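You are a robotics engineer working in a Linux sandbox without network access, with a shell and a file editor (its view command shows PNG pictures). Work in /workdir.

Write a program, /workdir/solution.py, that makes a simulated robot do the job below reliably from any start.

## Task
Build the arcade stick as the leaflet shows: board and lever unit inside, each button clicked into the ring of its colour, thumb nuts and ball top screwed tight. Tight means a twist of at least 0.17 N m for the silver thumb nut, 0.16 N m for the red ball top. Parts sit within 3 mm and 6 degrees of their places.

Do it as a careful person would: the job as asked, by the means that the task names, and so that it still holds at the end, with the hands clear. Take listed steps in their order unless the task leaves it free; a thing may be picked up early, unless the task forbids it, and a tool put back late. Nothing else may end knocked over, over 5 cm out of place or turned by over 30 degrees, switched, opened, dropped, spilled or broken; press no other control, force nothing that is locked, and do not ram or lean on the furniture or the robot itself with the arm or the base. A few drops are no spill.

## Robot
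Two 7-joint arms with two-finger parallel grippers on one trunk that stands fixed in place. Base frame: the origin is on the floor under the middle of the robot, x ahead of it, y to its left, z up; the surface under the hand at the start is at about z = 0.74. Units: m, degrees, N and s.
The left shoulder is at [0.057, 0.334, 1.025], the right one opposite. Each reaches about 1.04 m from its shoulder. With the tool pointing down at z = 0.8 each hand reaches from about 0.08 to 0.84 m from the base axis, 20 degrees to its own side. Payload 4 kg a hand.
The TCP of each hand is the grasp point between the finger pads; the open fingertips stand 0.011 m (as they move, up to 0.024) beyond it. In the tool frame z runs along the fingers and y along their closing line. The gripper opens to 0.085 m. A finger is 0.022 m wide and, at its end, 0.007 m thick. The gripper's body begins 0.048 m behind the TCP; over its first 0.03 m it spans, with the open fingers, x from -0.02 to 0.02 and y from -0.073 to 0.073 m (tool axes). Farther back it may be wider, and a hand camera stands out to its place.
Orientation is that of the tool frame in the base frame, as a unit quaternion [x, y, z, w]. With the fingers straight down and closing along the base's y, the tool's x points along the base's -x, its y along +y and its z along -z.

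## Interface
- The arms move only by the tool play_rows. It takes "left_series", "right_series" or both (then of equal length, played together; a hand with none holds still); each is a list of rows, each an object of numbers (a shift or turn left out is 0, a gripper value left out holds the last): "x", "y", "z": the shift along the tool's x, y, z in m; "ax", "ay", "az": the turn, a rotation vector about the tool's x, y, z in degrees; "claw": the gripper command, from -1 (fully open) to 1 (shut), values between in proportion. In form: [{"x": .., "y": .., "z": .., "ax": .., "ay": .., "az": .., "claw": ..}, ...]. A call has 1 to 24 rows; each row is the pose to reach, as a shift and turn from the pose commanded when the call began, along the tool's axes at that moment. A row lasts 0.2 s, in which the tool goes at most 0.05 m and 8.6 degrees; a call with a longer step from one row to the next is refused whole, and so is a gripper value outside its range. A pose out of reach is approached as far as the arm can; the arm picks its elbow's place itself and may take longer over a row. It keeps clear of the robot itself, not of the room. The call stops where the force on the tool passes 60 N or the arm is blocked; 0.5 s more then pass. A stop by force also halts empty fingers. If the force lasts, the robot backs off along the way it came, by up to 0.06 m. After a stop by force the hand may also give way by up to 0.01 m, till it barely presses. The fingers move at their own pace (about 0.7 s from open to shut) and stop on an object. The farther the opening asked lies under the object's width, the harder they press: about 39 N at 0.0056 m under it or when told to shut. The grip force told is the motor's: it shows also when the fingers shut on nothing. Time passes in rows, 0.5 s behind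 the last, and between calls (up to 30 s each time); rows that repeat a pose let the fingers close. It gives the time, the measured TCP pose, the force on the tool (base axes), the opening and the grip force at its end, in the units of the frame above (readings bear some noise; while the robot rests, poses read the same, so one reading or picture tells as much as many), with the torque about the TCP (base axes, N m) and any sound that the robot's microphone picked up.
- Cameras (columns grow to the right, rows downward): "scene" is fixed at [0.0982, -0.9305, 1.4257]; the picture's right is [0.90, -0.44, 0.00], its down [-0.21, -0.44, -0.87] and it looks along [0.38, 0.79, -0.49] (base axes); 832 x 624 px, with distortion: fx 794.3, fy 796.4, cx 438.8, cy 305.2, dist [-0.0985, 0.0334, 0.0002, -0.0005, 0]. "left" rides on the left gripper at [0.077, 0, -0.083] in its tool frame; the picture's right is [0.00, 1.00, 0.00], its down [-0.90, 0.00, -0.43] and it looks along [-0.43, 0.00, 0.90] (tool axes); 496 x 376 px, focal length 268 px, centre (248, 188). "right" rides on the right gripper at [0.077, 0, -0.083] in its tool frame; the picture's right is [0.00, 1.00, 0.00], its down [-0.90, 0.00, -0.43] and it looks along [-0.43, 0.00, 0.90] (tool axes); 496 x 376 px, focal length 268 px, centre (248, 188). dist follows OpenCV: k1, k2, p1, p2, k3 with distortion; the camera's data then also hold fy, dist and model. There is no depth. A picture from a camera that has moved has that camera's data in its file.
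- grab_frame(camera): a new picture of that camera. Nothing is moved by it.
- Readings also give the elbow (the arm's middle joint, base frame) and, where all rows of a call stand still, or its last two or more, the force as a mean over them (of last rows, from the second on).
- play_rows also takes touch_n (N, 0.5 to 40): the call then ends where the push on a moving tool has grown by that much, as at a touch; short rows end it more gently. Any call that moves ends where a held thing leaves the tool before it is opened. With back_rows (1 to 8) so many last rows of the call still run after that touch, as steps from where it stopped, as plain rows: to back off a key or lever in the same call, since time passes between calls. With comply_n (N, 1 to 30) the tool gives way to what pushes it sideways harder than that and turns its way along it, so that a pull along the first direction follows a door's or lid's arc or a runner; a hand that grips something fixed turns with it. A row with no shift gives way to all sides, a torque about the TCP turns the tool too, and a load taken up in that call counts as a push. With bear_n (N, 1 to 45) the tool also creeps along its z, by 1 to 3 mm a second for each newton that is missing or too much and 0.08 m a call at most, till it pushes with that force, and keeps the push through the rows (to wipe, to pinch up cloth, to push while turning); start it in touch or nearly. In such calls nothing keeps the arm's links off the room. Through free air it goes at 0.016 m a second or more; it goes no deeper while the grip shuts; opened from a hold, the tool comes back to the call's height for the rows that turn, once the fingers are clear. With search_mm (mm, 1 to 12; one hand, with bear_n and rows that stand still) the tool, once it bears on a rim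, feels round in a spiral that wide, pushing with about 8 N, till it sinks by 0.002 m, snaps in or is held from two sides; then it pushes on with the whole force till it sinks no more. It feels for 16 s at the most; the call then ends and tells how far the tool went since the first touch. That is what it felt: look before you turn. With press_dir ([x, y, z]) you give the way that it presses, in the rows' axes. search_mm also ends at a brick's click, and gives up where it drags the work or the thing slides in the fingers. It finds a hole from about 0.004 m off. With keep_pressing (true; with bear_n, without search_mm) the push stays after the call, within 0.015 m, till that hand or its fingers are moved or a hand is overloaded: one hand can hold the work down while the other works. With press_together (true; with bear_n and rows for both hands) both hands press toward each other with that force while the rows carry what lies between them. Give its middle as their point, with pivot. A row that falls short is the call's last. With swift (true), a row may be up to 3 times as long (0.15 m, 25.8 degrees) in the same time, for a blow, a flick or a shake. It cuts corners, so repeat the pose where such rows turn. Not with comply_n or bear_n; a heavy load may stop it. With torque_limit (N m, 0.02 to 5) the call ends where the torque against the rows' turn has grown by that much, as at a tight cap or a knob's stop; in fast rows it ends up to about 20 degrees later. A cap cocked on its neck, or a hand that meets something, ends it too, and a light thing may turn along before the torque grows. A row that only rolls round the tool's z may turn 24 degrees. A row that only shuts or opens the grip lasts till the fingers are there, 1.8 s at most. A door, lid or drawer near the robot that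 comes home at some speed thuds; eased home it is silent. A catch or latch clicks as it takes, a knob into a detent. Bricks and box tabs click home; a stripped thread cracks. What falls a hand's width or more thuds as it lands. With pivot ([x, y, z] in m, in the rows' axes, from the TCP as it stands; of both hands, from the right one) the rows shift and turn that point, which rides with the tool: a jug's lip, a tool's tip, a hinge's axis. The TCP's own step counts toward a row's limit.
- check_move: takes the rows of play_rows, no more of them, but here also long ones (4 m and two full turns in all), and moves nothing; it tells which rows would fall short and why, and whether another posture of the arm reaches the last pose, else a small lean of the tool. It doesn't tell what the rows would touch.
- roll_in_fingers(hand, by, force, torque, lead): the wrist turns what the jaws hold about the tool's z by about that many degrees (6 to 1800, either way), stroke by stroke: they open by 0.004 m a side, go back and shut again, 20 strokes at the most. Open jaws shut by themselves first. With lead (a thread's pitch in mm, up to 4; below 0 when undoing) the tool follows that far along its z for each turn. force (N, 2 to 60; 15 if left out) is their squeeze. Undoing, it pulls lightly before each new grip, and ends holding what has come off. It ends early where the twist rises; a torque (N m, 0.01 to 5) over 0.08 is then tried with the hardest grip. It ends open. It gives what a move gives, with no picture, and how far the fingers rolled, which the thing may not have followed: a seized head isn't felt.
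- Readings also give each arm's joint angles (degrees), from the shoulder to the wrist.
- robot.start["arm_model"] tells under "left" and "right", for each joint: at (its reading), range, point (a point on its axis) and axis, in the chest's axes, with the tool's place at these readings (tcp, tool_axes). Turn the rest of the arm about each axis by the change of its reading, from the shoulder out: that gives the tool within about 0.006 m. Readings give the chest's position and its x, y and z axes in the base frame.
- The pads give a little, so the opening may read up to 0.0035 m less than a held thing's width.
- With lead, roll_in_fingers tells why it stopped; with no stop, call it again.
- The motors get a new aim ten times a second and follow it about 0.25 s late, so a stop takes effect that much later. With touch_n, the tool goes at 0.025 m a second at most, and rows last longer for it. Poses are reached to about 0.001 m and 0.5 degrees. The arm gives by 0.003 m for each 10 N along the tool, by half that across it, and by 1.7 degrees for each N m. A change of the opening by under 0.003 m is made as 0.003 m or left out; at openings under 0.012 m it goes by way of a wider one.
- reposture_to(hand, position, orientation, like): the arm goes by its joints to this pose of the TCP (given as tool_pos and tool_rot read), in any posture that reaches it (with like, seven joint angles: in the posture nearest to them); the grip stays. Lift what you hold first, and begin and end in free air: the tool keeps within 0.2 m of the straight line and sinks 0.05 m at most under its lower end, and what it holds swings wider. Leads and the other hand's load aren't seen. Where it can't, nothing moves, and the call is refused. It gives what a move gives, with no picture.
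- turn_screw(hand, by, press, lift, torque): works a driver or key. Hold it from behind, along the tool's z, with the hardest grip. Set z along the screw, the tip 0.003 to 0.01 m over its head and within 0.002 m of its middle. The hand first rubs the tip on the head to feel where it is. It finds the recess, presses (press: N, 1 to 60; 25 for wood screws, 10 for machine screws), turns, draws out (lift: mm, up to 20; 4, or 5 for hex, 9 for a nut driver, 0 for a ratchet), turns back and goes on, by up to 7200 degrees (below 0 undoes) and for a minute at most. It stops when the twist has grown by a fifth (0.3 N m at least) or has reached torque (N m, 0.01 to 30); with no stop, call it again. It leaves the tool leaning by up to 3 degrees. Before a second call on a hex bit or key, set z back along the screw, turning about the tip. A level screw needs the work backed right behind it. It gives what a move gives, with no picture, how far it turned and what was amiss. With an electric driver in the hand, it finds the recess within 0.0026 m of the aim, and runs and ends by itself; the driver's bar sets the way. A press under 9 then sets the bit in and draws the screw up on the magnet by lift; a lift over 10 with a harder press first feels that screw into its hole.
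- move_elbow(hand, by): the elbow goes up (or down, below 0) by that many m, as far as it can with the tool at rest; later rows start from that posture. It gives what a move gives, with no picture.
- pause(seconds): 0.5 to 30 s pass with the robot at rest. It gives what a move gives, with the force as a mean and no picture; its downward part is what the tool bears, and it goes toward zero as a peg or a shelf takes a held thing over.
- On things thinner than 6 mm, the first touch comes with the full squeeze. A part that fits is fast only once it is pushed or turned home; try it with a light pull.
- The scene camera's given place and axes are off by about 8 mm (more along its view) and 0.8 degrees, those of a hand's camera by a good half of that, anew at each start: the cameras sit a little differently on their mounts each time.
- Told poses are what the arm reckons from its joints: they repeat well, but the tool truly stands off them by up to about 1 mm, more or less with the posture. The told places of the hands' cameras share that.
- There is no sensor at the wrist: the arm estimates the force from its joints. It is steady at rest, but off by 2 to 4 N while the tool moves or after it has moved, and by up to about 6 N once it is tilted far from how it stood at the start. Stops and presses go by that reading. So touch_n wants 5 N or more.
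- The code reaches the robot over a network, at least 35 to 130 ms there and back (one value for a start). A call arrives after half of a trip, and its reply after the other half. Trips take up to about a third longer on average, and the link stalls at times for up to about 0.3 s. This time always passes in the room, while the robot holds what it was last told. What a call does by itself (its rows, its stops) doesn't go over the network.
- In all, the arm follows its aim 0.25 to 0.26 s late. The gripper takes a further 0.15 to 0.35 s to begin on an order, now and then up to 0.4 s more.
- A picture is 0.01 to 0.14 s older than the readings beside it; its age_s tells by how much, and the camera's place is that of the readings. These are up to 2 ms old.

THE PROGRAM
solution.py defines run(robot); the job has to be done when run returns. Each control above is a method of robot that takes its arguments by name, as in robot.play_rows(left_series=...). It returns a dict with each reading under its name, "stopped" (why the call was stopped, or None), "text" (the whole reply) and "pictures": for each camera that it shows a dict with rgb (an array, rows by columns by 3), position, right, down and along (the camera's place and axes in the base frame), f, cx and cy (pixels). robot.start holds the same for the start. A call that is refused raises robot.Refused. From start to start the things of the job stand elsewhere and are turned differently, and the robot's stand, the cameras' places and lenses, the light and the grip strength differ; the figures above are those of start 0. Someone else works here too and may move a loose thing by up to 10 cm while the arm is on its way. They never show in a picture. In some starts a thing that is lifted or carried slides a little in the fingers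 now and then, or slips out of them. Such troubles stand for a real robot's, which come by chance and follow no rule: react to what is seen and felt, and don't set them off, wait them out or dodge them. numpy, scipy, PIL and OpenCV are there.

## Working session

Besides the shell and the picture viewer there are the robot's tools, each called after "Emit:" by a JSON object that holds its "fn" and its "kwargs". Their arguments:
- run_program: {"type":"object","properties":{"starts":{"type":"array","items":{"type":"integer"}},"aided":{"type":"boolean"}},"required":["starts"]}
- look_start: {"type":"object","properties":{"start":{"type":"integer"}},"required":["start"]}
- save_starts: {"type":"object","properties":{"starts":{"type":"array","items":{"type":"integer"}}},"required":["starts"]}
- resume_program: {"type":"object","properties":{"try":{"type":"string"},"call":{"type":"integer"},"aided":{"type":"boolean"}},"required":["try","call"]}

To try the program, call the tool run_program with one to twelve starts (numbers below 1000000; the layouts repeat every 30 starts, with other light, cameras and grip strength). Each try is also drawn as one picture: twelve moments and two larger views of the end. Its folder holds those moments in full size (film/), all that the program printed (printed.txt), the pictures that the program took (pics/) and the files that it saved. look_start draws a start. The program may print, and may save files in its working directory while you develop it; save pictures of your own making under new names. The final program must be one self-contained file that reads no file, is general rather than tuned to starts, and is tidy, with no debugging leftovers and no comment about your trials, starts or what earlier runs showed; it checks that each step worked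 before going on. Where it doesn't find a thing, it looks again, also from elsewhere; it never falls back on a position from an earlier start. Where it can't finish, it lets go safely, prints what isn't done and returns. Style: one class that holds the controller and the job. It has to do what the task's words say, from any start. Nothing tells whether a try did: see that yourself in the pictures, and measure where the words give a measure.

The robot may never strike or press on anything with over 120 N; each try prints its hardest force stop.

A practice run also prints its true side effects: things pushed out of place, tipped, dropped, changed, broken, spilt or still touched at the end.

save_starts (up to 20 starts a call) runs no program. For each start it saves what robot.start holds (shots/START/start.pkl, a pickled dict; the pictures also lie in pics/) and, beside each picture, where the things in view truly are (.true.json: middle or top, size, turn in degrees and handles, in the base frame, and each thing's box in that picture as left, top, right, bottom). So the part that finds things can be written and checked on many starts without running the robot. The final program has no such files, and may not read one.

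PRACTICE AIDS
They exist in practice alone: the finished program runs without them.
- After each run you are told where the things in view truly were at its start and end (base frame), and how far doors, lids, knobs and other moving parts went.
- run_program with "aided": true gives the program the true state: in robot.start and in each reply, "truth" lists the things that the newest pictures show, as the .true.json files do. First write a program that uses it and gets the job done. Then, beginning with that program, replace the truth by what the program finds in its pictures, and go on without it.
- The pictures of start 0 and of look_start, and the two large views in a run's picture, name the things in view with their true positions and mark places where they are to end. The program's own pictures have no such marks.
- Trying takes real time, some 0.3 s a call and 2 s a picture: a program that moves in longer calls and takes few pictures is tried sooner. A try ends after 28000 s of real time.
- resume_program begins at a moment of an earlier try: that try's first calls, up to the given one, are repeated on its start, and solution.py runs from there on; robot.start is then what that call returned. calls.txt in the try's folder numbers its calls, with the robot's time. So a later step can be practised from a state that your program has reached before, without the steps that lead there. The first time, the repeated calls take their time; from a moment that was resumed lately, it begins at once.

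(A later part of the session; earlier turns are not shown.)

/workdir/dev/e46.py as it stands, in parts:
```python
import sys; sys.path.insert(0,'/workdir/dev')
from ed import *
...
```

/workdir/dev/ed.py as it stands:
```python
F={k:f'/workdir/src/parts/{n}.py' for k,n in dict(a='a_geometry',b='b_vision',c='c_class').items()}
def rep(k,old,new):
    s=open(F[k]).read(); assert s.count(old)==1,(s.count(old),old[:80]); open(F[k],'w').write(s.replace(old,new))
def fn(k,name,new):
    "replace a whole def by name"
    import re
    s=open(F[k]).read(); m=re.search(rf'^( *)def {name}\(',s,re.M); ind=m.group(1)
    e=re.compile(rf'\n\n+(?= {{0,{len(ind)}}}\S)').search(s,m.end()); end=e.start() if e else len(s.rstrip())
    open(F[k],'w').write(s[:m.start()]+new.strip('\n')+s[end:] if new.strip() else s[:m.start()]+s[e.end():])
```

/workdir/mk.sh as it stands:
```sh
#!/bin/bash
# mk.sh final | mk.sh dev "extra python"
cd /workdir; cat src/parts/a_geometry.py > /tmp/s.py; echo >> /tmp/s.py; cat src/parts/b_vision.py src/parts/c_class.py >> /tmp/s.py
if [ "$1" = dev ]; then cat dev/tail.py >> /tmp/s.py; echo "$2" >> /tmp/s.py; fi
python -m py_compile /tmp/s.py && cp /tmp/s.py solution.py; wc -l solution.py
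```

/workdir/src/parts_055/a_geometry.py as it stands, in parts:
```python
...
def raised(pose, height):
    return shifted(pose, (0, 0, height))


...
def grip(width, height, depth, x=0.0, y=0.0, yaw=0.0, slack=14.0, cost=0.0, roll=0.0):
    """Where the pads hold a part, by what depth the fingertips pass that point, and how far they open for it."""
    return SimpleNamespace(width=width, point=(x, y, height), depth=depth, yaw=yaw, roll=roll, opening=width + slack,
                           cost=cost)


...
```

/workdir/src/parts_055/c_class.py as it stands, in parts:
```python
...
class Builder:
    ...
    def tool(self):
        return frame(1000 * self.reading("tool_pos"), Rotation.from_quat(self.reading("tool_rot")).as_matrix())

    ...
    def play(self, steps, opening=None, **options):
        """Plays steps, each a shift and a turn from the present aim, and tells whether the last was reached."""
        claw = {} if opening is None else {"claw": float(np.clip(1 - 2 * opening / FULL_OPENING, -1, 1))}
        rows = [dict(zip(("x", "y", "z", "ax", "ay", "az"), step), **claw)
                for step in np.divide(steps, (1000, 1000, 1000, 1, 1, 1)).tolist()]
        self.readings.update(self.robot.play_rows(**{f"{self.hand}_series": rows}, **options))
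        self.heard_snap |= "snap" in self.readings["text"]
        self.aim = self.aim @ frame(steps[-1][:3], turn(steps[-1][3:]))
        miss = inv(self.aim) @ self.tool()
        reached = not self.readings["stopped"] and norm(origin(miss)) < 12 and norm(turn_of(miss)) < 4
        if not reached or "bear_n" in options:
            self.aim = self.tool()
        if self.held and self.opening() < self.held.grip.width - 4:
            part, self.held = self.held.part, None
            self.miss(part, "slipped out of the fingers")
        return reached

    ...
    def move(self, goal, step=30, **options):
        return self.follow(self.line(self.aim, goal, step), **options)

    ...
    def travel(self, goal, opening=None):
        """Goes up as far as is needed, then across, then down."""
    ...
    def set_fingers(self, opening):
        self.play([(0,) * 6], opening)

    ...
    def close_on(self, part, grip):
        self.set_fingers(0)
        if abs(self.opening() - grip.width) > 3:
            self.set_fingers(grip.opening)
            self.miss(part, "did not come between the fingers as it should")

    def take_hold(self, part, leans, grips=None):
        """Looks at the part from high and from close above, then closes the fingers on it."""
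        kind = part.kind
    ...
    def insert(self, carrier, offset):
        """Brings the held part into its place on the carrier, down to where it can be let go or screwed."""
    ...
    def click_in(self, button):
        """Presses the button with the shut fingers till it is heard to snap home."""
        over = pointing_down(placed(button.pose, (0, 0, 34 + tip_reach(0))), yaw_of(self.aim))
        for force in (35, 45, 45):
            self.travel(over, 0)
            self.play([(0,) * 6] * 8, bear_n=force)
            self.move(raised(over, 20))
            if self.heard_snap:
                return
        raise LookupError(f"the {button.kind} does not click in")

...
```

```bash
cd /workdir && cat src/parts/a_geometry.py
```

```text
"""Builds the arcade stick in the order of its leaflet.

The left hand does the assembly; the right hand brings over what the left cannot reach.
Lengths are millimetres, angles degrees and poses 4 x 4 matrices in the base frame.
"""
from contextlib import suppress
from itertools import product
from types import SimpleNamespace

import cv2
import numpy as np
from numpy.linalg import inv, norm
from scipy.spatial.transform import Rotation

# ---------------------------------------------------------------------------- geometry


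def turn(vector):
    return Rotation.from_rotvec(vector, degrees=True).as_matrix()


def turn_of(matrix):
    return Rotation.from_matrix(matrix[:3, :3]).as_rotvec(degrees=True)


def frame(position=(0, 0, 0), rotation=np.eye(3)):
    pose = np.eye(4)
    pose[:3, :3], pose[:3, 3] = rotation, position
    return pose


def upright(position, yaw=0.0):
    return frame(position, turn([0, 0, yaw]))


def shifted(pose, shift):
    return frame(shift) @ pose


def raised(pose, height):
    return shifted(pose, (0, 0, height))


def turned(pose, vector, about):
    return frame(about, turn(vector)) @ shifted(pose, -np.asarray(about))


def pointing_down(position, yaw, lean=0.0):
    """A pose of the tool; lean lifts the side that carries the camera."""
    return frame(position, turn([0, 0, yaw]) @ turn([0, 180 + lean, 0]))


def origin(pose):
    return pose[:3, 3].copy()


def yaw_of(pose):
    return np.degrees(np.arctan2(-pose[0, 1], pose[1, 1]))


def tilt_of(pose):
    return np.degrees(np.arccos(np.clip(pose[2, 2], -1, 1)))


def lean_of(tool):
    return np.degrees(np.arctan2(tool[2, 0], -tool[2, 2]))


def placed(pose, points):
    return np.asarray(points, float) @ pose[:3, :3].T + pose[:3, 3]


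def apart(first, second):
    """Level distance between the origins of two poses."""
    return norm(first[:2, 3] - second[:2, 3])


def wrap(angle):
    return (angle + 180) % 360 - 180


def circle(radius, z, x=0.0, y=0.0, count=32):
    angles = np.arange(count) * 2 * np.pi / count
    return np.column_stack([x + radius * np.cos(angles), y + radius * np.sin(angles), np.full(count, z)])


def rectangle(length, width, z, x=0.0, y=0.0):
    corners = ((-1, -1), (1, -1), (1, 1), (-1, 1))
    return np.array([(x + i * length / 2, y + j * width / 2, z) for i, j in corners], float)


def edges(outline, inside=0, spacing=5.0):
    """Rows of point, tangent and polarity along an outline; inside is 1 if it is brighter, -1 if darker."""
    rows = []
    for start, end in zip(outline, np.roll(outline, -1, axis=0)):
        length = norm(end - start)
        count = max(1, int(length / spacing))
        rows += [[*(start + (end - start) * (k + 0.5) / count), *(end - start) / length, inside] for k in range(count)]
    return np.array(rows)


def block(xs, ys, zs):
    return np.stack(np.meshgrid(xs, ys, zs), -1).reshape(-1, 3).astype(float)


def changed(record, **changes):
    return SimpleNamespace(**{**vars(record), **changes})


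# ---------------------------------------------------------------------------- the robot

SHOULDER = {"left": frame((60, 330, 1025)), "right": frame((60, -330, 1025))}
PARKED = {"left": pointing_down((490, 720, 970), 120), "right": pointing_down((400, -640, 970), 180)}
SURVEY = {"left": [pointing_down((x, y, 970), yaw) for x, y, yaw in
                   ((490, 720, 120), (570, 560, 90), (570, 400, 90), (570, 240, 90), (570, 80, 90))],
          "right": [pointing_down((x, y, 970), yaw) for x, y, yaw in
                    ((620, -280, -90), (640, -130, -90), (620, 20, -90), (490, 190, 90))]}
EASY_REACH, FULL_REACH, WRIST_TO_TCP, FULL_OPENING = 700.0, 730.0, 310.0, 85.0
PLAIN_POSTURE = [0, 20, 0, 85, 0, 75, 0]
MARGIN = 12


def stretch(hand, tool):
    """Distance from the shoulder to the wrist."""
    return norm(placed(tool, (0, 0, -WRIST_TO_TCP)) - origin(SHOULDER[hand]))


def within_reach(hand, tool):
    """The pose, drawn level toward the shoulder as far as it is out of reach."""
    inward = (origin(SHOULDER[hand]) - origin(tool)) * (1, 1, 0)
    while stretch(hand, tool) > FULL_REACH:
        tool = shifted(tool, inward / norm(inward))
    return tool


def winding(hand, tool):
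    """How far the wrist is rolled from its middle, where the camera is on the side away from the shoulder."""
    x, y, _ = origin(tool) - origin(SHOULDER[hand])
    return wrap(yaw_of(tool) - np.degrees(np.arctan2(y, x)) - 180)


def unwound(hand, tool, roll=0):
    """The tool pointing down at the same place, with the wrist rolled that far from its middle."""
    return pointing_down(origin(tool), yaw_of(tool) - winding(hand, tool) + roll)


def workable(hand, tool):
    """Whether the arm can take a pose and rise from it; a hand that leans far has to point away from the shoulder."""
    far, wound, lean = stretch(hand, raised(tool, 30)), abs(winding(hand, tool)), lean_of(tool)
    return far <= FULL_REACH and (-34 < lean < 38 and wound <= 160 or 0 < lean < 64 and wound < 35 and far > 320)


def backed_off(tool, way):
    """The pose drawn upward between the planes of its finger pads."""
    up = np.array([0, 0, 1]) - tool[:3, 1] * tool[2, 1]
    return shifted(tool, way * up / norm(up))


def tip_reach(opening):
    """How far the fingertips stand beyond the TCP."""
    return np.sqrt(58.0 ** 2 - (opening / 2 - 5) ** 2) - 33.7


def finger_faces(opening):
    """The lower faces of the stepped fingers in the tool frame."""
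    return [rectangle(width, thickness, tip_reach(opening) - back, y=side * (opening + thickness) / 2)
            for side in (-1, 1) for width, thickness, back in ((22, 8, 0), (22, 18, 15), (40, 34, 38))]


def hand_faces(opening):
    return finger_faces(opening) + [rectangle(40, 100, -48), rectangle(64, 48, -66, 72), rectangle(84, 100, -78),
                                    *(rectangle(84, 84, -back) for back in (125, 175, 225))]


def surroundings(faces):
    """Points on and around level rectangular faces, and how far beside its face each lies."""
    points, gaps = [], []
    for face in faces:
        low, high = face.min(axis=0), face.max(axis=0)
        points.append(block(*(np.arange(low[k] - MARGIN, high[k] + MARGIN + 1, 2) for k in (0, 1)), [low[2]]))
        gaps.append(norm(points[-1] - np.clip(points[-1], low, high), axis=1))
    return np.vstack(points), np.concatenate(gaps)


# ---------------------------------------------------------------------------- the things

TABLE = 740.0
MAP_CORNER, MAP_SIZE = np.array([150.0, -650.0]), (950, 1700)
CASE_RIM, PANEL_TOP, REST_HEIGHT = 51.6, 5.0, 22.0
TIGHT = 0.2  # N m: what the task asks, and a reserve for the noise of the reading
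LEAST_THREAD = 2.8  # a nut or ball that binds sooner is not down yet
ANY_TILT = (0, 40, 90, 180)
STUDS = [(-123, 78), (123, 78), (123, -78), (-123, -78)]
PEGS = [(7, 24), (7, 4), (89, 14)]
SHAFT = (-78, -8)
RINGS = [("white", -8, 68), ("white", 31, 68),
         ("red", -8, 6), ("yellow", 31, 20), ("green", 70, 20), ("blue", 109, 16),
         ("red", -8, -33), ("yellow", 31, -19), ("green", 70, -19), ("blue", 109, -23)]

# Each step names the part, the thing that it goes on and its place on that thing.
LEAFLET = ([("board", "case", (48, 14, 15)), ("lever", "case", (*SHAFT, 10.3)), ("panel", "case", (0, 0, CASE_RIM))]
           + [("nut", "panel", (*stud, PANEL_TOP + 0.4)) for stud in STUDS]
           + [(f"{colour} button", "panel", (x, y, PANEL_TOP - 20)) for colour, x, y in RINGS]
           + [("cover", "panel", (*SHAFT, 0)), ("washer", "cover", (0, 0, PANEL_TOP)), ("ball", "cover", (0, 0, 29))])


def grip(width, height, depth, x=0.0, y=0.0, yaw=0.0, slack=14.0, cost=0.0, roll=0.0):
    """Where the pads hold a part, by what depth the fingertips pass that point, and how far they open for it."""
    return SimpleNamespace(width=width, point=(x, y, height), depth=depth, yaw=yaw, roll=roll, opening=width + slack,
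                           cost=cost)


def model(solids, marks=(), undermarks=(), **details):
    """A thing in its own frame, whose origin is under its middle.

    Shape: solids are outlines filled downward. Loose, it stands foot above the table; fallen, it has one of its tilts.
    Looks: marks and undermarks are the edges on its top and its underside; the points of hull span its silhouette,
    whose polarity is inside. At the height face it shows patches (colour, sign, outlines, cut-outs), which repeat
    after the turn symmetry.
    Handling: it is taken by one of its grips, or brought over by one of its far_grips, and lean is the most that the
    hand may lean to fit it. It meets its place at entry over the seat, is eased in with a sway that wide, and is let
    go or screwed from release.
    """
    marks, undermarks = (np.vstack([np.zeros((0, 7)), *rows]) for rows in (marks, undermarks))
    return changed(SimpleNamespace(solids=solids, marks=marks, undermarks=undermarks, foot=0, tilts=(0, 15), hull=None,
                                   inside=0, face=0, symmetry=0, far_grips=None, lean=0, sway=1.2, pitch=0), **details)


def round_model(colour, profile, cutouts=(), **details):
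    radius = max(r for r, _ in profile)
    around = [circle(radius + 8, 0)], [circle(radius + 3, 0)]
    patches = 2 * [(colour, 1, [circle(0.85 * radius, 0)], cutouts)] + [(colour, -1, *around), ("ground", 1, *around)]
    solids = [circle(r, z) for r, z in profile]
    return model(solids, radius=radius, patches=patches, hull=np.vstack(solids), **details)


def button_model(colour, rim):
    profile = [(rim - 4.3, 0), (rim - 2, 3.3), (rim, 20.5), (rim, 23), (rim - 4, 28.3), (5, 30)]
    return round_model(colour, profile, marks=[edges(circle(rim - 4, 28.3))], face=21,
                       undermarks=[edges(circle(*profile[0]))], tilts=ANY_TILT,
                       grips=[grip(2 * rim, 22, 6)], lean=20, entry=20, release=11, sway=0)


def pads_model(opening):
    """The outline of the two finger pads as the hand's own camera sees it, in the tool frame."""
    half, tip = opening / 2, tip_reach(opening)
    lines = np.array([[(-10.7, half, tip - 6), (-10.7, half, tip - 28)], [(6, half, tip), (-6, half, tip)],
                      [(10.45, half + 1, tip - 0.85), (10.45, half + 4, tip - 0.85)]])
    rows = [[*point, *(end - start) / norm(end - start), -side]
            for side in (-1, 1) for start, end in lines * (1, side, 1) for point in np.linspace(start, end, 10)]
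    return model([], undermarks=rows)


MODELS = {
    "case": model(
        [rectangle(280, 10, CASE_RIM, y=y) for y in (-90, 90)] + [rectangle(10, 190, CASE_RIM, x) for x in (-135, 135)]
        + [rectangle(280, 190, 10), rectangle(60, 60, 16, *SHAFT)] + [circle(2.5, 68, *stud) for stud in STUDS]
        + [rectangle(26, 26, CASE_RIM, *stud) for stud in STUDS],
        marks=[edges(rectangle(280, 190, CASE_RIM)), edges(rectangle(260, 170, CASE_RIM), -1)]
        + [edges(circle(5, 15, *peg), 1) for peg in PEGS],
        face=CASE_RIM, symmetry=180,
        patches=[("wood", 1, [rectangle(280, 190, 0)], [rectangle(260, 170, 0)]),
                 ("wood", -1, [rectangle(304, 214, 0)], [rectangle(284, 194, 0)]),
                 ("table", -1, [rectangle(240, 150, 0)], [])]),
    "panel": model(
        [rectangle(280, 190, PANEL_TOP)], foot=REST_HEIGHT,
        marks=[edges(circle((12 if colour == "white" else 15) + out, PANEL_TOP, x, y), inside)
               for colour, x, y in RINGS for out, inside in ((4, 1), (0, -1))]
        + [edges(circle(35.6 + 0.9 * inside, PANEL_TOP, *SHAFT, 48), inside) for inside in (1, -1)],
        hull=block((-140, 140), (-95, 95), (0, PANEL_TOP)), inside=-1, face=PANEL_TOP, symmetry=360,
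        patches=[(colour, 1, [circle(20, 0, x, y)], [circle(14, 0, x, y)]) for colour, x, y in RINGS[2:]]
        + [("purple", 1, [rectangle(280, 190, 0)], [rectangle(160, 95, 0, 50, -5)]),
           ("purple", -1, [rectangle(304, 214, 0)], [rectangle(284, 194, 0)])] * 2,
        grips=[grip(9, 2.5, depth, -8, -13.5, 180, 23, cost) for depth, cost in ((11.5, 0), (1, 20))],
        entry=16.4, release=1.5),
    "board": model(
        [rectangle(96, 45, 1.6)] + [rectangle(62, 8, 10.6, 1.2, y) for y in (-18.5, 18.5)],
        marks=[edges(rectangle(96, 45, 1.6), 0, 3)]
        + [edges(rectangle(62, 8, 10.6, 1.2, y), 0, 3) for y in (-18.5, 18.5)]
        + [edges(circle(2.2, 1.6, x - 48, y - 14, 12)) for x, y in PEGS],
        undermarks=[edges(rectangle(96, 45, 0), 0, 3)] + [edges(circle(2.2, 0, x - 48, y - 14, 12)) for x, y in PEGS],
        face=5.0, symmetry=360, tilts=(0, 20, 180),
        patches=[("green", 1, [rectangle(96, 45, 0)], [rectangle(64, 10, 0, 1.2, 18.5)]),
                 ("green", -1, [rectangle(112, 61, 0)], [rectangle(100, 49, 0)])] * 2
        + [("pale", 1, [rectangle(62, 8, 0, 1.2, 18.5)], [])],
        grips=[grip(45, 6, 4, yaw=yaw) for yaw in (0, 180)]
        + [grip(8, 7, 3.5, *place, slack=9, cost=6 + abs(place[0]) / 9)
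           for place in block((-18, 0, 18), (-18.5, 18.5), (0, 180))], entry=8, release=1),
    "lever": model(
        [rectangle(54, 84, 41.2), circle(4.5, 69), circle(3, 80)],
        marks=[edges(rectangle(54, 84, 41.2), 0, 3)]
        + [edges(circle(2.8, 41.2, x, y, 12), -1) for x in (-19, 19) for y in (-19, 19)],
        face=41.2, symmetry=180,
        patches=[("pale", 1, [rectangle(52, 82, 0)], []),
                 ("pale", -1, [rectangle(78, 108, 0)], [rectangle(58, 88, 0)]),
                 ("hole", 1, [circle(2, 0, x, y) for x in (-19, 19) for y in (-19, 19)], []),
                 ("hole", -1, [rectangle(52, 82, 0)], [])],
        grips=[grip(54, 36, 8, yaw=yaw) for yaw in (90, 270)],
        far_grips=[grip(9, 60, 7, yaw=yaw) for yaw in range(0, 360, 10)], entry=5.7, release=0.7),
    **{f"{colour} button": button_model(colour, 16.5) for colour in ("red", "yellow", "green", "blue")},
    "white button": button_model("pale", 13.6),
    "nut": round_model("pale", [(12.5, 4), (12.5, 12.7)],
                       marks=[edges(circle(12.5, 12.7)), edges(circle(2.6, 12.7, count=16), -1)], face=12.7,
                       undermarks=[edges(circle(radius, z, count=count))
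                                   for radius, z, count in ((12.5, 4, 24), (6, 0, 8), (2.6, 0, 16))],
                       tilts=ANY_TILT, grips=[grip(25, 8.5, 4.5)], entry=11, release=4.5, pitch=0.8),
    "cover": round_model("dark", [(7, 0), (7, 28.6)], inside=-1, face=14, tilts=(0, 90),
                         grips=[grip(14, 22, 6)], lean=20, entry=27.7, release=2),
    "washer": round_model("dark", [(19, 0), (19, 2)], [circle(9, 0)], marks=[edges(circle(7.4, 2, count=16))],
                          foot=13, face=2, grips=[grip(38, 1, 3.5)], lean=35, entry=23.5, release=5, sway=2),
    "ball": round_model("red", [(17.4 * np.cos(angle), 15.5 + 17.4 * np.sin(angle))
                                for angle in np.radians(np.arange(-60, 81, 10))], face=16, tilts=[0],
                        grips=[grip(34.5, 16, 10)], entry=9.4, release=3.4, pitch=1.0),
    "spool": model([circle(20, 5), circle(10, 13), circle(6, 19)]),
    "rest": model([rectangle(14, 104, REST_HEIGHT, x) for x in (-70, 70)] + [rectangle(140, 14, 8)]),
    "leaflet": model([rectangle(10, 440, 1.45 * (x + 5), x) for x in range(5, 200, 10)], symmetry=360,
                     patches=[("table", -1, [rectangle(40, 400, 0, 24)], []),
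                              ("pale", 1, [rectangle(12, 400, 0, 8)], []),
                              ("table", 1, [rectangle(16, 400, 0, -12)], []),
                              ("table", -1, [rectangle(30, 30, 0, 20, y) for y in (-190, 190)], []),
                              ("table", 1, [rectangle(30, 30, 0, 10, y) for y in (-245, 245)], [])]),
}
ROUND = [kind for kind, shape in MODELS.items() if hasattr(shape, "radius")]


def thing(kind, pose, quality=0.0):
    return SimpleNamespace(kind=kind, shape=MODELS[kind], pose=pose, quality=quality, fitted=kind == "case",
                           examined=False, fallen=False)


def toppled(part):
    return part.kind in ROUND and tilt_of(part.pose) > 20


def size_of(shape):
    return norm(np.vstack(shape.solids)[:, :2], axis=1).max()


def gripping(pose, grip, yaw=0, lean=0, floor=-np.inf):
    """The pose of the tool that holds a thing by a grip, with the fingertips no lower than the floor."""
    tool = (pose @ pointing_down(grip.point, grip.yaw + yaw, lean)
            @ upright((0, 0, grip.depth - tip_reach(grip.width)), grip.roll))
    return raised(tool, max(0, floor - 0.3 - placed(tool, np.vstack(finger_faces(grip.width)))[:, 2].min()))


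def relief_of(things):
    """A map of the heights of the table with these things on it, one cell a millimetre."""
    relief = np.full(MAP_SIZE[::-1], TABLE, np.float32)
    outlines = [placed(each.pose, outline) for each in things for outline in each.shape.solids]
    for outline in sorted(outlines, key=lambda outline: outline[:, 2].max()):
        fill(relief, outline[:, :2] - MAP_CORNER, outline[:, 2].max())
    return relief


def room_in(free):
    """For each cell of a map the distance to the nearest that is not free."""
    return cv2.distanceTransform(np.uint8(free), cv2.DIST_L2, 5)
```

```bash
cd /workdir && cat dev/tail.py; cat lg rs
```

```text
# ---- dev tail
import sys as _sys, pickle as _pickle, time as _time, os as _os, traceback as _tb
np.set_printoptions(linewidth=200,suppress=True,precision=2)
class _Proxy:
    def __init__(s,r,n=0): s._r=r; s.n=n; s.start=r.start; s.Refused=r.Refused
    def __getattr__(s,k):
        f=getattr(s._r,k)
        def g(**kw):
            s.n+=1
            try: return f(**kw)
            except Exception as e: _log('EXC',k,repr(e)); raise
        return g
_B=None; _LOG=None
def _log(*a): print(f"{_B.robot.n} {_B.readings['time']:.0f}s",*a,file=_LOG,flush=True)
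def _stack():
    f=_sys._getframe(2); out=[]
    while f and f.f_code.co_name not in('persist','build','run'):
        if f.f_code.co_name not in('follow','play','<genexpr>','do_step'): out.append(f.f_code.co_name)
        f=f.f_back
    return '/'.join(out[::-1])
_fit_edges=fit_edges
def fit_edges(views,shape,pose,*a,**k):
    r=_fit_edges(views,shape,pose,*a,**k); st=_stack()
    if 'find_' not in st: _log('  FIT',st,'d',origin(r.pose)-origin(pose),'r',turn_of(r.pose@inv(pose)),'at',origin(r.pose),f'yaw {yaw_of(r.pose):.2f} n {r.seen} sup {r.support:.2f}',*(('mount',origin(r.mount),turn_of(r.mount)) if origin(r.mount).any() else ()))
    return r
_print=print
def print(*a,**k):
    if 'file' not in k: _log('PRINT',*a); _print(f"[{_B.robot.n} {_B.readings['time']:.0f}s]",*a)
    else: _print(*a,**k)
class Dev(Builder):
    def play(s,steps,opening=None,**o):
        goal=s.aim@frame(steps[-1][:3],turn(steps[-1][3:]))
        try: return super().play(steps,opening,**o)
        finally:
            t=s.tool(); heard=[l for l in s.readings['text'].split('\n') if 'heard' in l]
            _log(s.hand[0],_stack(),len(steps),np.round(origin(t),1),f'y{yaw_of(t):.0f} l{180-tilt_of(t):.0f} e',np.round(origin(t)-origin(goal),1),'F',s.reading('force'),'Tz',s.reading('ft_torque')[2],f"w{s.opening():.1f} g{s.reading('gripper_force'):.0f} J{s.reading('joint angles')[6]:.0f}",*heard,*([(t['yaw'],t['centre'][2]) for t in s.readings.get('truth') or [] if ('nut' in t['name'] or 'ball' in t['name']) and norm(np.array(t['centre'][:2])*1000-s.tool()[:2,3])<5] if 'screw' in _stack() else []),*(['STOP',s.readings['stopped']] if s.readings['stopped'] else []))
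    def wanted(s,kind): return super().wanted(kind) if STEPS is None else sum(x[0]==kind for x in _ALL)-sum(t.kind==kind and t.fitted for t in s.things)
    def look(s):
        v=super().look(); n=s.robot.n
        _pickle.dump(dict(png=cv2.imencode('.png',v.rgb)[1],view={k:x for k,x in vars(v).items() if k not in('rgb','image','masks','clear')},state=s.state(False),stack=_stack(),truth=s.readings.get('truth')),open(f'v/{n:04d}.pkl','wb'))
        return v
    def state(s,full=True):
        d={k:v for k,v in vars(s).items() if k not in('robot','readings','things','held','table_top')}
        d['things']=[{k:v for k,v in vars(t).items() if k!='shape'} for t in s.things]
        d['held']=s.held and {**vars(s.held),'part':[t is s.held.part for t in s.things].index(True)}
        if full: d['table_top']=s.table_top; d['readings']={k:v for k,v in s.readings.items() if k!='pictures'}
        return d
    def restore(s,d):
        vars(s).update(d); s.things=[SimpleNamespace(**t,shape=MODELS[t['kind']]) for t in d['things']]
        if d['held']: s.held=SimpleNamespace(**{**d['held'],'part':s.things[d['held']['part']]})
    def do_step(s,*step):
        k=_ALL.index(step); _log('STEP',k,*step,f'real {_time.time()-_T0:.0f}'); _pickle.dump((s.robot.n,s.state()),open(f'step{k}.pkl','wb'))
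        super().do_step(*step)
        if step[0] in ('nut','cover','washer','ball'): s.travel(raised(s.aim,10),FULL_OPENING); s.look()
_ALL=list(LEAFLET); _T0=_time.time(); STEPS=None; RESUME=None
def run(robot):
    global _B,_LOG
    _LOG=open('log.txt','w'); _os.makedirs('v',exist_ok=True)
    if STEPS is not None: LEAFLET[:]=[_ALL[k] for k in STEPS]
    if RESUME:
        n,d=_pickle.load(open(f'/workdir/runs/{RESUME[0]}/step{RESUME[1]}.pkl','rb'))
        _B=Dev.__new__(Dev); _B.robot=_Proxy(robot,n); _B.restore(d); _B.readings.update(robot.start); _B.aim=_B.tool(); Dev.get_bearings=lambda s:None; LEAFLET[:]=[x for x in LEAFLET if _ALL.index(x)>=RESUME[1]]
    else: _B=Dev(_Proxy(robot))
    try: _B.build()
    except Exception: _log(_tb.format_exc()); _print(_tb.format_exc()[-500:])
    _log('END',f'real {_time.time()-_T0:.0f}')
#!/bin/bash
# lg run from to [grep]
awk -v a=$2 -v b=$3 '$1>=a && $1<=b' /workdir/runs/${1/_/_start}/log.txt | grep -v fit_fallen | sed 's/place\///; s/fetch\///; s/  */ /g; s/\[ /[/g; s/ \]/]/g; s/insert\/ease_in/ease/; s/take_hold/take/; s/hold_has_kept/held/; s/set_fingers/fing/; s/screw_tight/screw/; s/ r \[-\?0\. -\?0\. -\?0\.\]//' | grep -E "${4:-.}" | cut -c1-${W:-170}
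#!/bin/bash
for f in /workdir/runs/$1*/log.txt; do echo "== ${f:14:13}"; grep -E "${2:-PRINT|FALLEN|RESULT|Error|EXC}" $f | sed 's/ [0-9]*s / /; s/PRINT Trying again: the//; s/slipped out of the fingers/SLIP/; s/had fallen and was set down anew/anew/; s/ button//; s/  */ /g; s/FALLEN/F/; s/RESULT/=>/; s/0\.\([0-9]\)/.\1/g' | cut -c1-${W:-130}; done
```

```bash
cd /workdir && grep -n "click_in" runs/055_start326/log.txt | head -16 | cut -c1-210; echo; W=200 ./lg 055_326 0 2000 | grep -A6 "click_in/move" | head -30
```

```text
491:377 753s l click_in/travel 4 [670.7 161.8 834.9] y-110 l0 e [0.1 0.5 0. ] F [-1.  -0.1  0.2] Tz 0.11 w0.0 g33 J-57
492:378 756s l click_in 8 [671.1 161.9 830.6] y-110 l0 e [ 0.5  0.4 -4.3] F [-12.5   3.   34.2] Tz 0.04 w0.0 g36 J-57 heard: snap
493:379 757s l click_in/move 1 [671.3 161.5 832.1] y-110 l1 e [  0.7   0.2 -22.8] F [-1.2 -0.2 -0.5] Tz 0.03 w0.0 g33 J-58
528:414 815s l click_in/travel 4 [670.9 123.  835.2] y60 l0 e [0.6 0.5 0.4] F [-0.6  0.2 -0.4] Tz 0.1 w0.0 g34 J100
529:415 817s l click_in 8 [671.7 122.5 830.8] y60 l1 e [ 1.2 -0.1 -4.1] F [-13.4   4.8  35.7] Tz 0.08 w0.0 g36 J100 heard: snap
530:416 818s l click_in/move 1 [670.5 123.1 830.9] y60 l0 e [  0.2   0.6 -23.9] F [ 1.  -0.7  2.4] Tz 0.04 w0.0 g33 J100
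549:434 840s l click_in/travel 4 [608.6 160.6 835.5] y60 l0 e [ 0.  -0.8  0.3] F [-0.4 -0.5  0.3] Tz 0.06 w0.0 g37 J102
550:435 843s l click_in 8 [609.1 160.6 830.8] y60 l1 e [ 0.5 -0.5 -4.5] F [-11.9   2.3  34.5] Tz 0.02 w0.0 g37 J101 heard: snap
551:436 844s l click_in/move 1 [608.5 161.6 834.2] y60 l1 e [ -0.1   0.2 -21. ] F [-0.9  0.7  0.4] Tz 0.03 w0.0 g37 J101
570:454 868s l click_in/travel 4 [621.9 122.7 835. ] y140 l0 e [-0.5  0.2 -0.2] F [-0.2  0.6  0.1] Tz 0.06 w0.0 g38 J29
571:455 870s l click_in 8 [622.8 122.4 830.6] y140 l1 e [ 0.6 -0.2 -4.5] F [-10.5   4.9  34.7] Tz 0.11 w0.0 g36 J30 heard: snap
572:456 871s l click_in/move 1 [621.2 122.2 832.5] y140 l1 e [ -1.2  -0.3 -22.7] F [-0.2  1.2  1.5] Tz 0.04 w0.0 g37 J29
591:474 893s l click_in/travel 4 [622.7  83.2 835.1] y69 l0 e [ 0.4 -0.3  0.1] F [ 1.  -0.1  1. ] Tz 0.15 w0.0 g35 J86
592:475 895s l click_in 8 [623.   83.3 830.8] y69 l1 e [ 0.6 -0.1 -4.3] F [-12.4   5.5  35.6] Tz 0.17 w0.0 g36 J86 heard: snap
593:476 896s l click_in/move 1 [622.7  83.4 831. ] y69 l0 e [  0.4  -0.1 -24. ] F [0.2 0.5 0.2] Tz 0.13 w0.0 g35 J86
613:495 922s l click_in/travel 4 [617.8  44.3 835.4] y-121 l0 e [-0.1  0.1  0.3] F [0.  1.1 1.3] Tz 0.08 w0.0 g33 J-68

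379 757s l click_in/move 1 [671.3 161.5 832.1] y-110 l1 e [0.7 0.2 -22.8] F [-1.2 -0.2 -0.5] Tz 0.03 w0.0 g33 J-58
379 757s STEP 8 white button panel (31, 68, -15.0) real 1179
380 760s l bring_over/use/travel/move 5 [670.4 160.7 968.2] y-110 l1 e [-0.9 -0.8 -1.8] F [0.3 0.3 0.] Tz 0.08 w0.0 g34 J-64
381 764s l bring_over/use/travel 18 [490.8 720.4 966.7] y120 l0 e [0.8 0.4 -3.3] F [-0.6 -0.4 -1.1] Tz 0.18 w0.0 g33 J111
382 768s r bring_over/take/travel 15 [659.2 -393.5 880.2] y-140 l0 e [-0.4 0.1 0.5] F [-0.3 -1.1 3.] Tz 0.1 w42.2 g0 J37
384 770s r bring_over/take/travel 6 [659. -392.2 814.7] y-140 l0 e [-0. -0.1 0.] F [-0.1 1. 0.9] Tz 0.1 w42.2 g0 J35
385 770s FIT bring_over/take/confirm d [0.19 0.3 0.] at [659.22 -391.81 740.] yaw -0.00 n 76 sup 0.88
--
416 818s l click_in/move 1 [670.5 123.1 830.9] y60 l0 e [0.2 0.6 -23.9] F [1. -0.7 2.4] Tz 0.04 w0.0 g33 J100
416 818s STEP 9 red button panel (-8, 6, -15.0) real 1245
417 819s l take/travel/move 2 [669.3 123.3 877.9] y60 l1 e [-1.2 0.2 -1.2] F [-0.4 0.7 -1.2] Tz 0.1 w0.0 g33 J100
418 822s l take/travel 10 [512.3 -126.7 879.5] y30 l0 e [-0.1 -0.3 0.4] F [0.1 1. 0.2] Tz 0.06 w47.1 g0 J101
420 824s l take/travel 6 [512.4 -126.9 814.6] y30 l0 e [-0. -0.2 0.5] F [-0.2 -0.2 -0.2] Tz 0.15 w47.1 g0 J100
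421 824s FIT take/confirm d [-0. 0.25 0.] at [512.42 -126.42 740.] yaw -0.00 n 76 sup 0.86
422 825s l take/move 1 [511.8 -126.4 807.5] y30 l0 e [-0.6 0. 0.4] F [0.1 0.7 0.] Tz 0.09 w47.1 g0 J100
--
436 844s l click_in/move 1 [608.5 161.6 834.2] y60 l1 e [-0.1 0.2 -21.] F [-0.9 0.7 0.4] Tz 0.03 w0.0 g37 J101
436 844s STEP 10 yellow button panel (31, 20, -15.0) real 1277
437 845s l take/travel/move 2 [607.7 161.7 878.9] y60 l1 e [-0.8 0.1 -0.2] F [-0.8 0.1 0.1] Tz 0.17 w0.0 g37 J101
438 847s l take/travel 10 [474.6 37. 878.2] y-0 l0 e [-0.9 -0.1 -0.9] F [-1.4 1.2 -0.5] Tz -0.03 w47.1 g0 J133
440 850s l take/travel 6 [475.7 37.4 813.2] y-0 l0 e [-0.2 0. -0.9] F [0.4 -0.6 -0.2] Tz 0.04 w47.1 g0 J131
441 850s FIT take/confirm d [-0.4 0.27 0.] at [475.46 37.63 740.] yaw -0.00 n 76 sup 0.92
442 851s l take/move 1 [475.5 37.8 806.5] y-0 l0 e [0. 0.2 -0.6] F [-0.3 0.1 -0.4] Tz 0.19 w47.1 g0 J131
--
456 871s l click_in/move 1 [621.2 122.2 832.5] y140 l1 e [-1.2 -0.3 -22.7] F [-0.2 1.2 1.5] Tz 0.04 w0.0 g37 J29
456 871s STEP 11 green button panel (70, 20, -15.0) real 1309
457 872s l take/travel/move 2 [621.1 122.5 880.1] y140 l1 e [-0.1 0.3 1.] F [-1. -0.4 -1.4] Tz 0.0 w0.0 g37 J28
458 874s l take/travel 9 [461.6 -35.3 878.7] y110 l0 e [-0.3 1.2 -0.4] F [0.6 0.5 -1.4] Tz 0.06 w47.5 g0 J34
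460 877s l take/travel 6 [461.3 -35.2 813.6] y100 l0 e [0.1 0.9 -0.5] F [0.1 0.6 0.6] Tz 0.06 w47.5 g0 J42
461 877s FIT take/confirm d [0.15 -0.17 0.] at [461.37 -36.26 740.] yaw -0.00 n 76 sup 0.82
```

```bash
cd /workdir && cat dev/t55.py; python dev/t55.py 053 055 | tail -30
```

```text
# insertion attempts per kind
import sys,glob,re,collections
for run in sys.argv[1:]:
    C=collections.defaultdict(list)
    for f in sorted(glob.glob(f'/workdir/runs/{run}_start*/log.txt')):
        for blk in re.split(r'STEP \d+ ',open(f).read())[1:]:
            k=blk.split()[0]; k='button' if 'button' in blk.split()[1] else k
            C[k].append((len(re.findall(r'pull_clear/move',blk)),f.split('start')[1][:3]))
    print(run,{k:[f'{s}:{n}' for n,s in v if n] for k,v in C.items() if any(n for n,s in v)})
053 {'nut': ['316:1'], 'button': ['314:1', '315:1', '323:1'], 'cover': ['312:3', '313:1', '314:4', '316:1', '322:2']}
055 {'button': ['324:1'], 'cover': ['325:1', '326:2', '330:2', '332:2'], 'washer': ['325:5']}
```

```bash
cd /workdir && cat > dev/e47.py <<'EOF'
import sys; sys.path.insert(0,'/workdir/dev')
from ed import *
rep('a','''                          foot=13, face=2, grips=[grip(38, 1, 3.5)], lean=35, entry=23.5, release=5, sway=2),''',
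'''                          foot=13, face=2, grips=[grip(36.6, 1, 3.5, slack=15.4)], lean=35,
                          entry=23.5, release=5, sway=2),''')
rep('c','''        if not reached or "bear_n" in options:
''','''        if not reached:
''')
rep('c','''        for force in (35, 45, 45):
            self.travel(over, 0)
            self.play([(0,) * 6] * 8, bear_n=force)
            self.move(raised(over, 20))
''','''        self.set_fingers(0)
        for force in (35, 45, 45):
            self.travel(over)
            self.play([(0,) * 6] * 8, bear_n=force)
            self.move(raised(self.aim, 44), 15)
            self.aim = self.tool()  # a press shifts the arm's own aim
''')
EOF
python dev/e47.py && ./mk.sh dev "" && awk 'length>120' src/parts/*.py | head
```

```text
1494 solution.py
```

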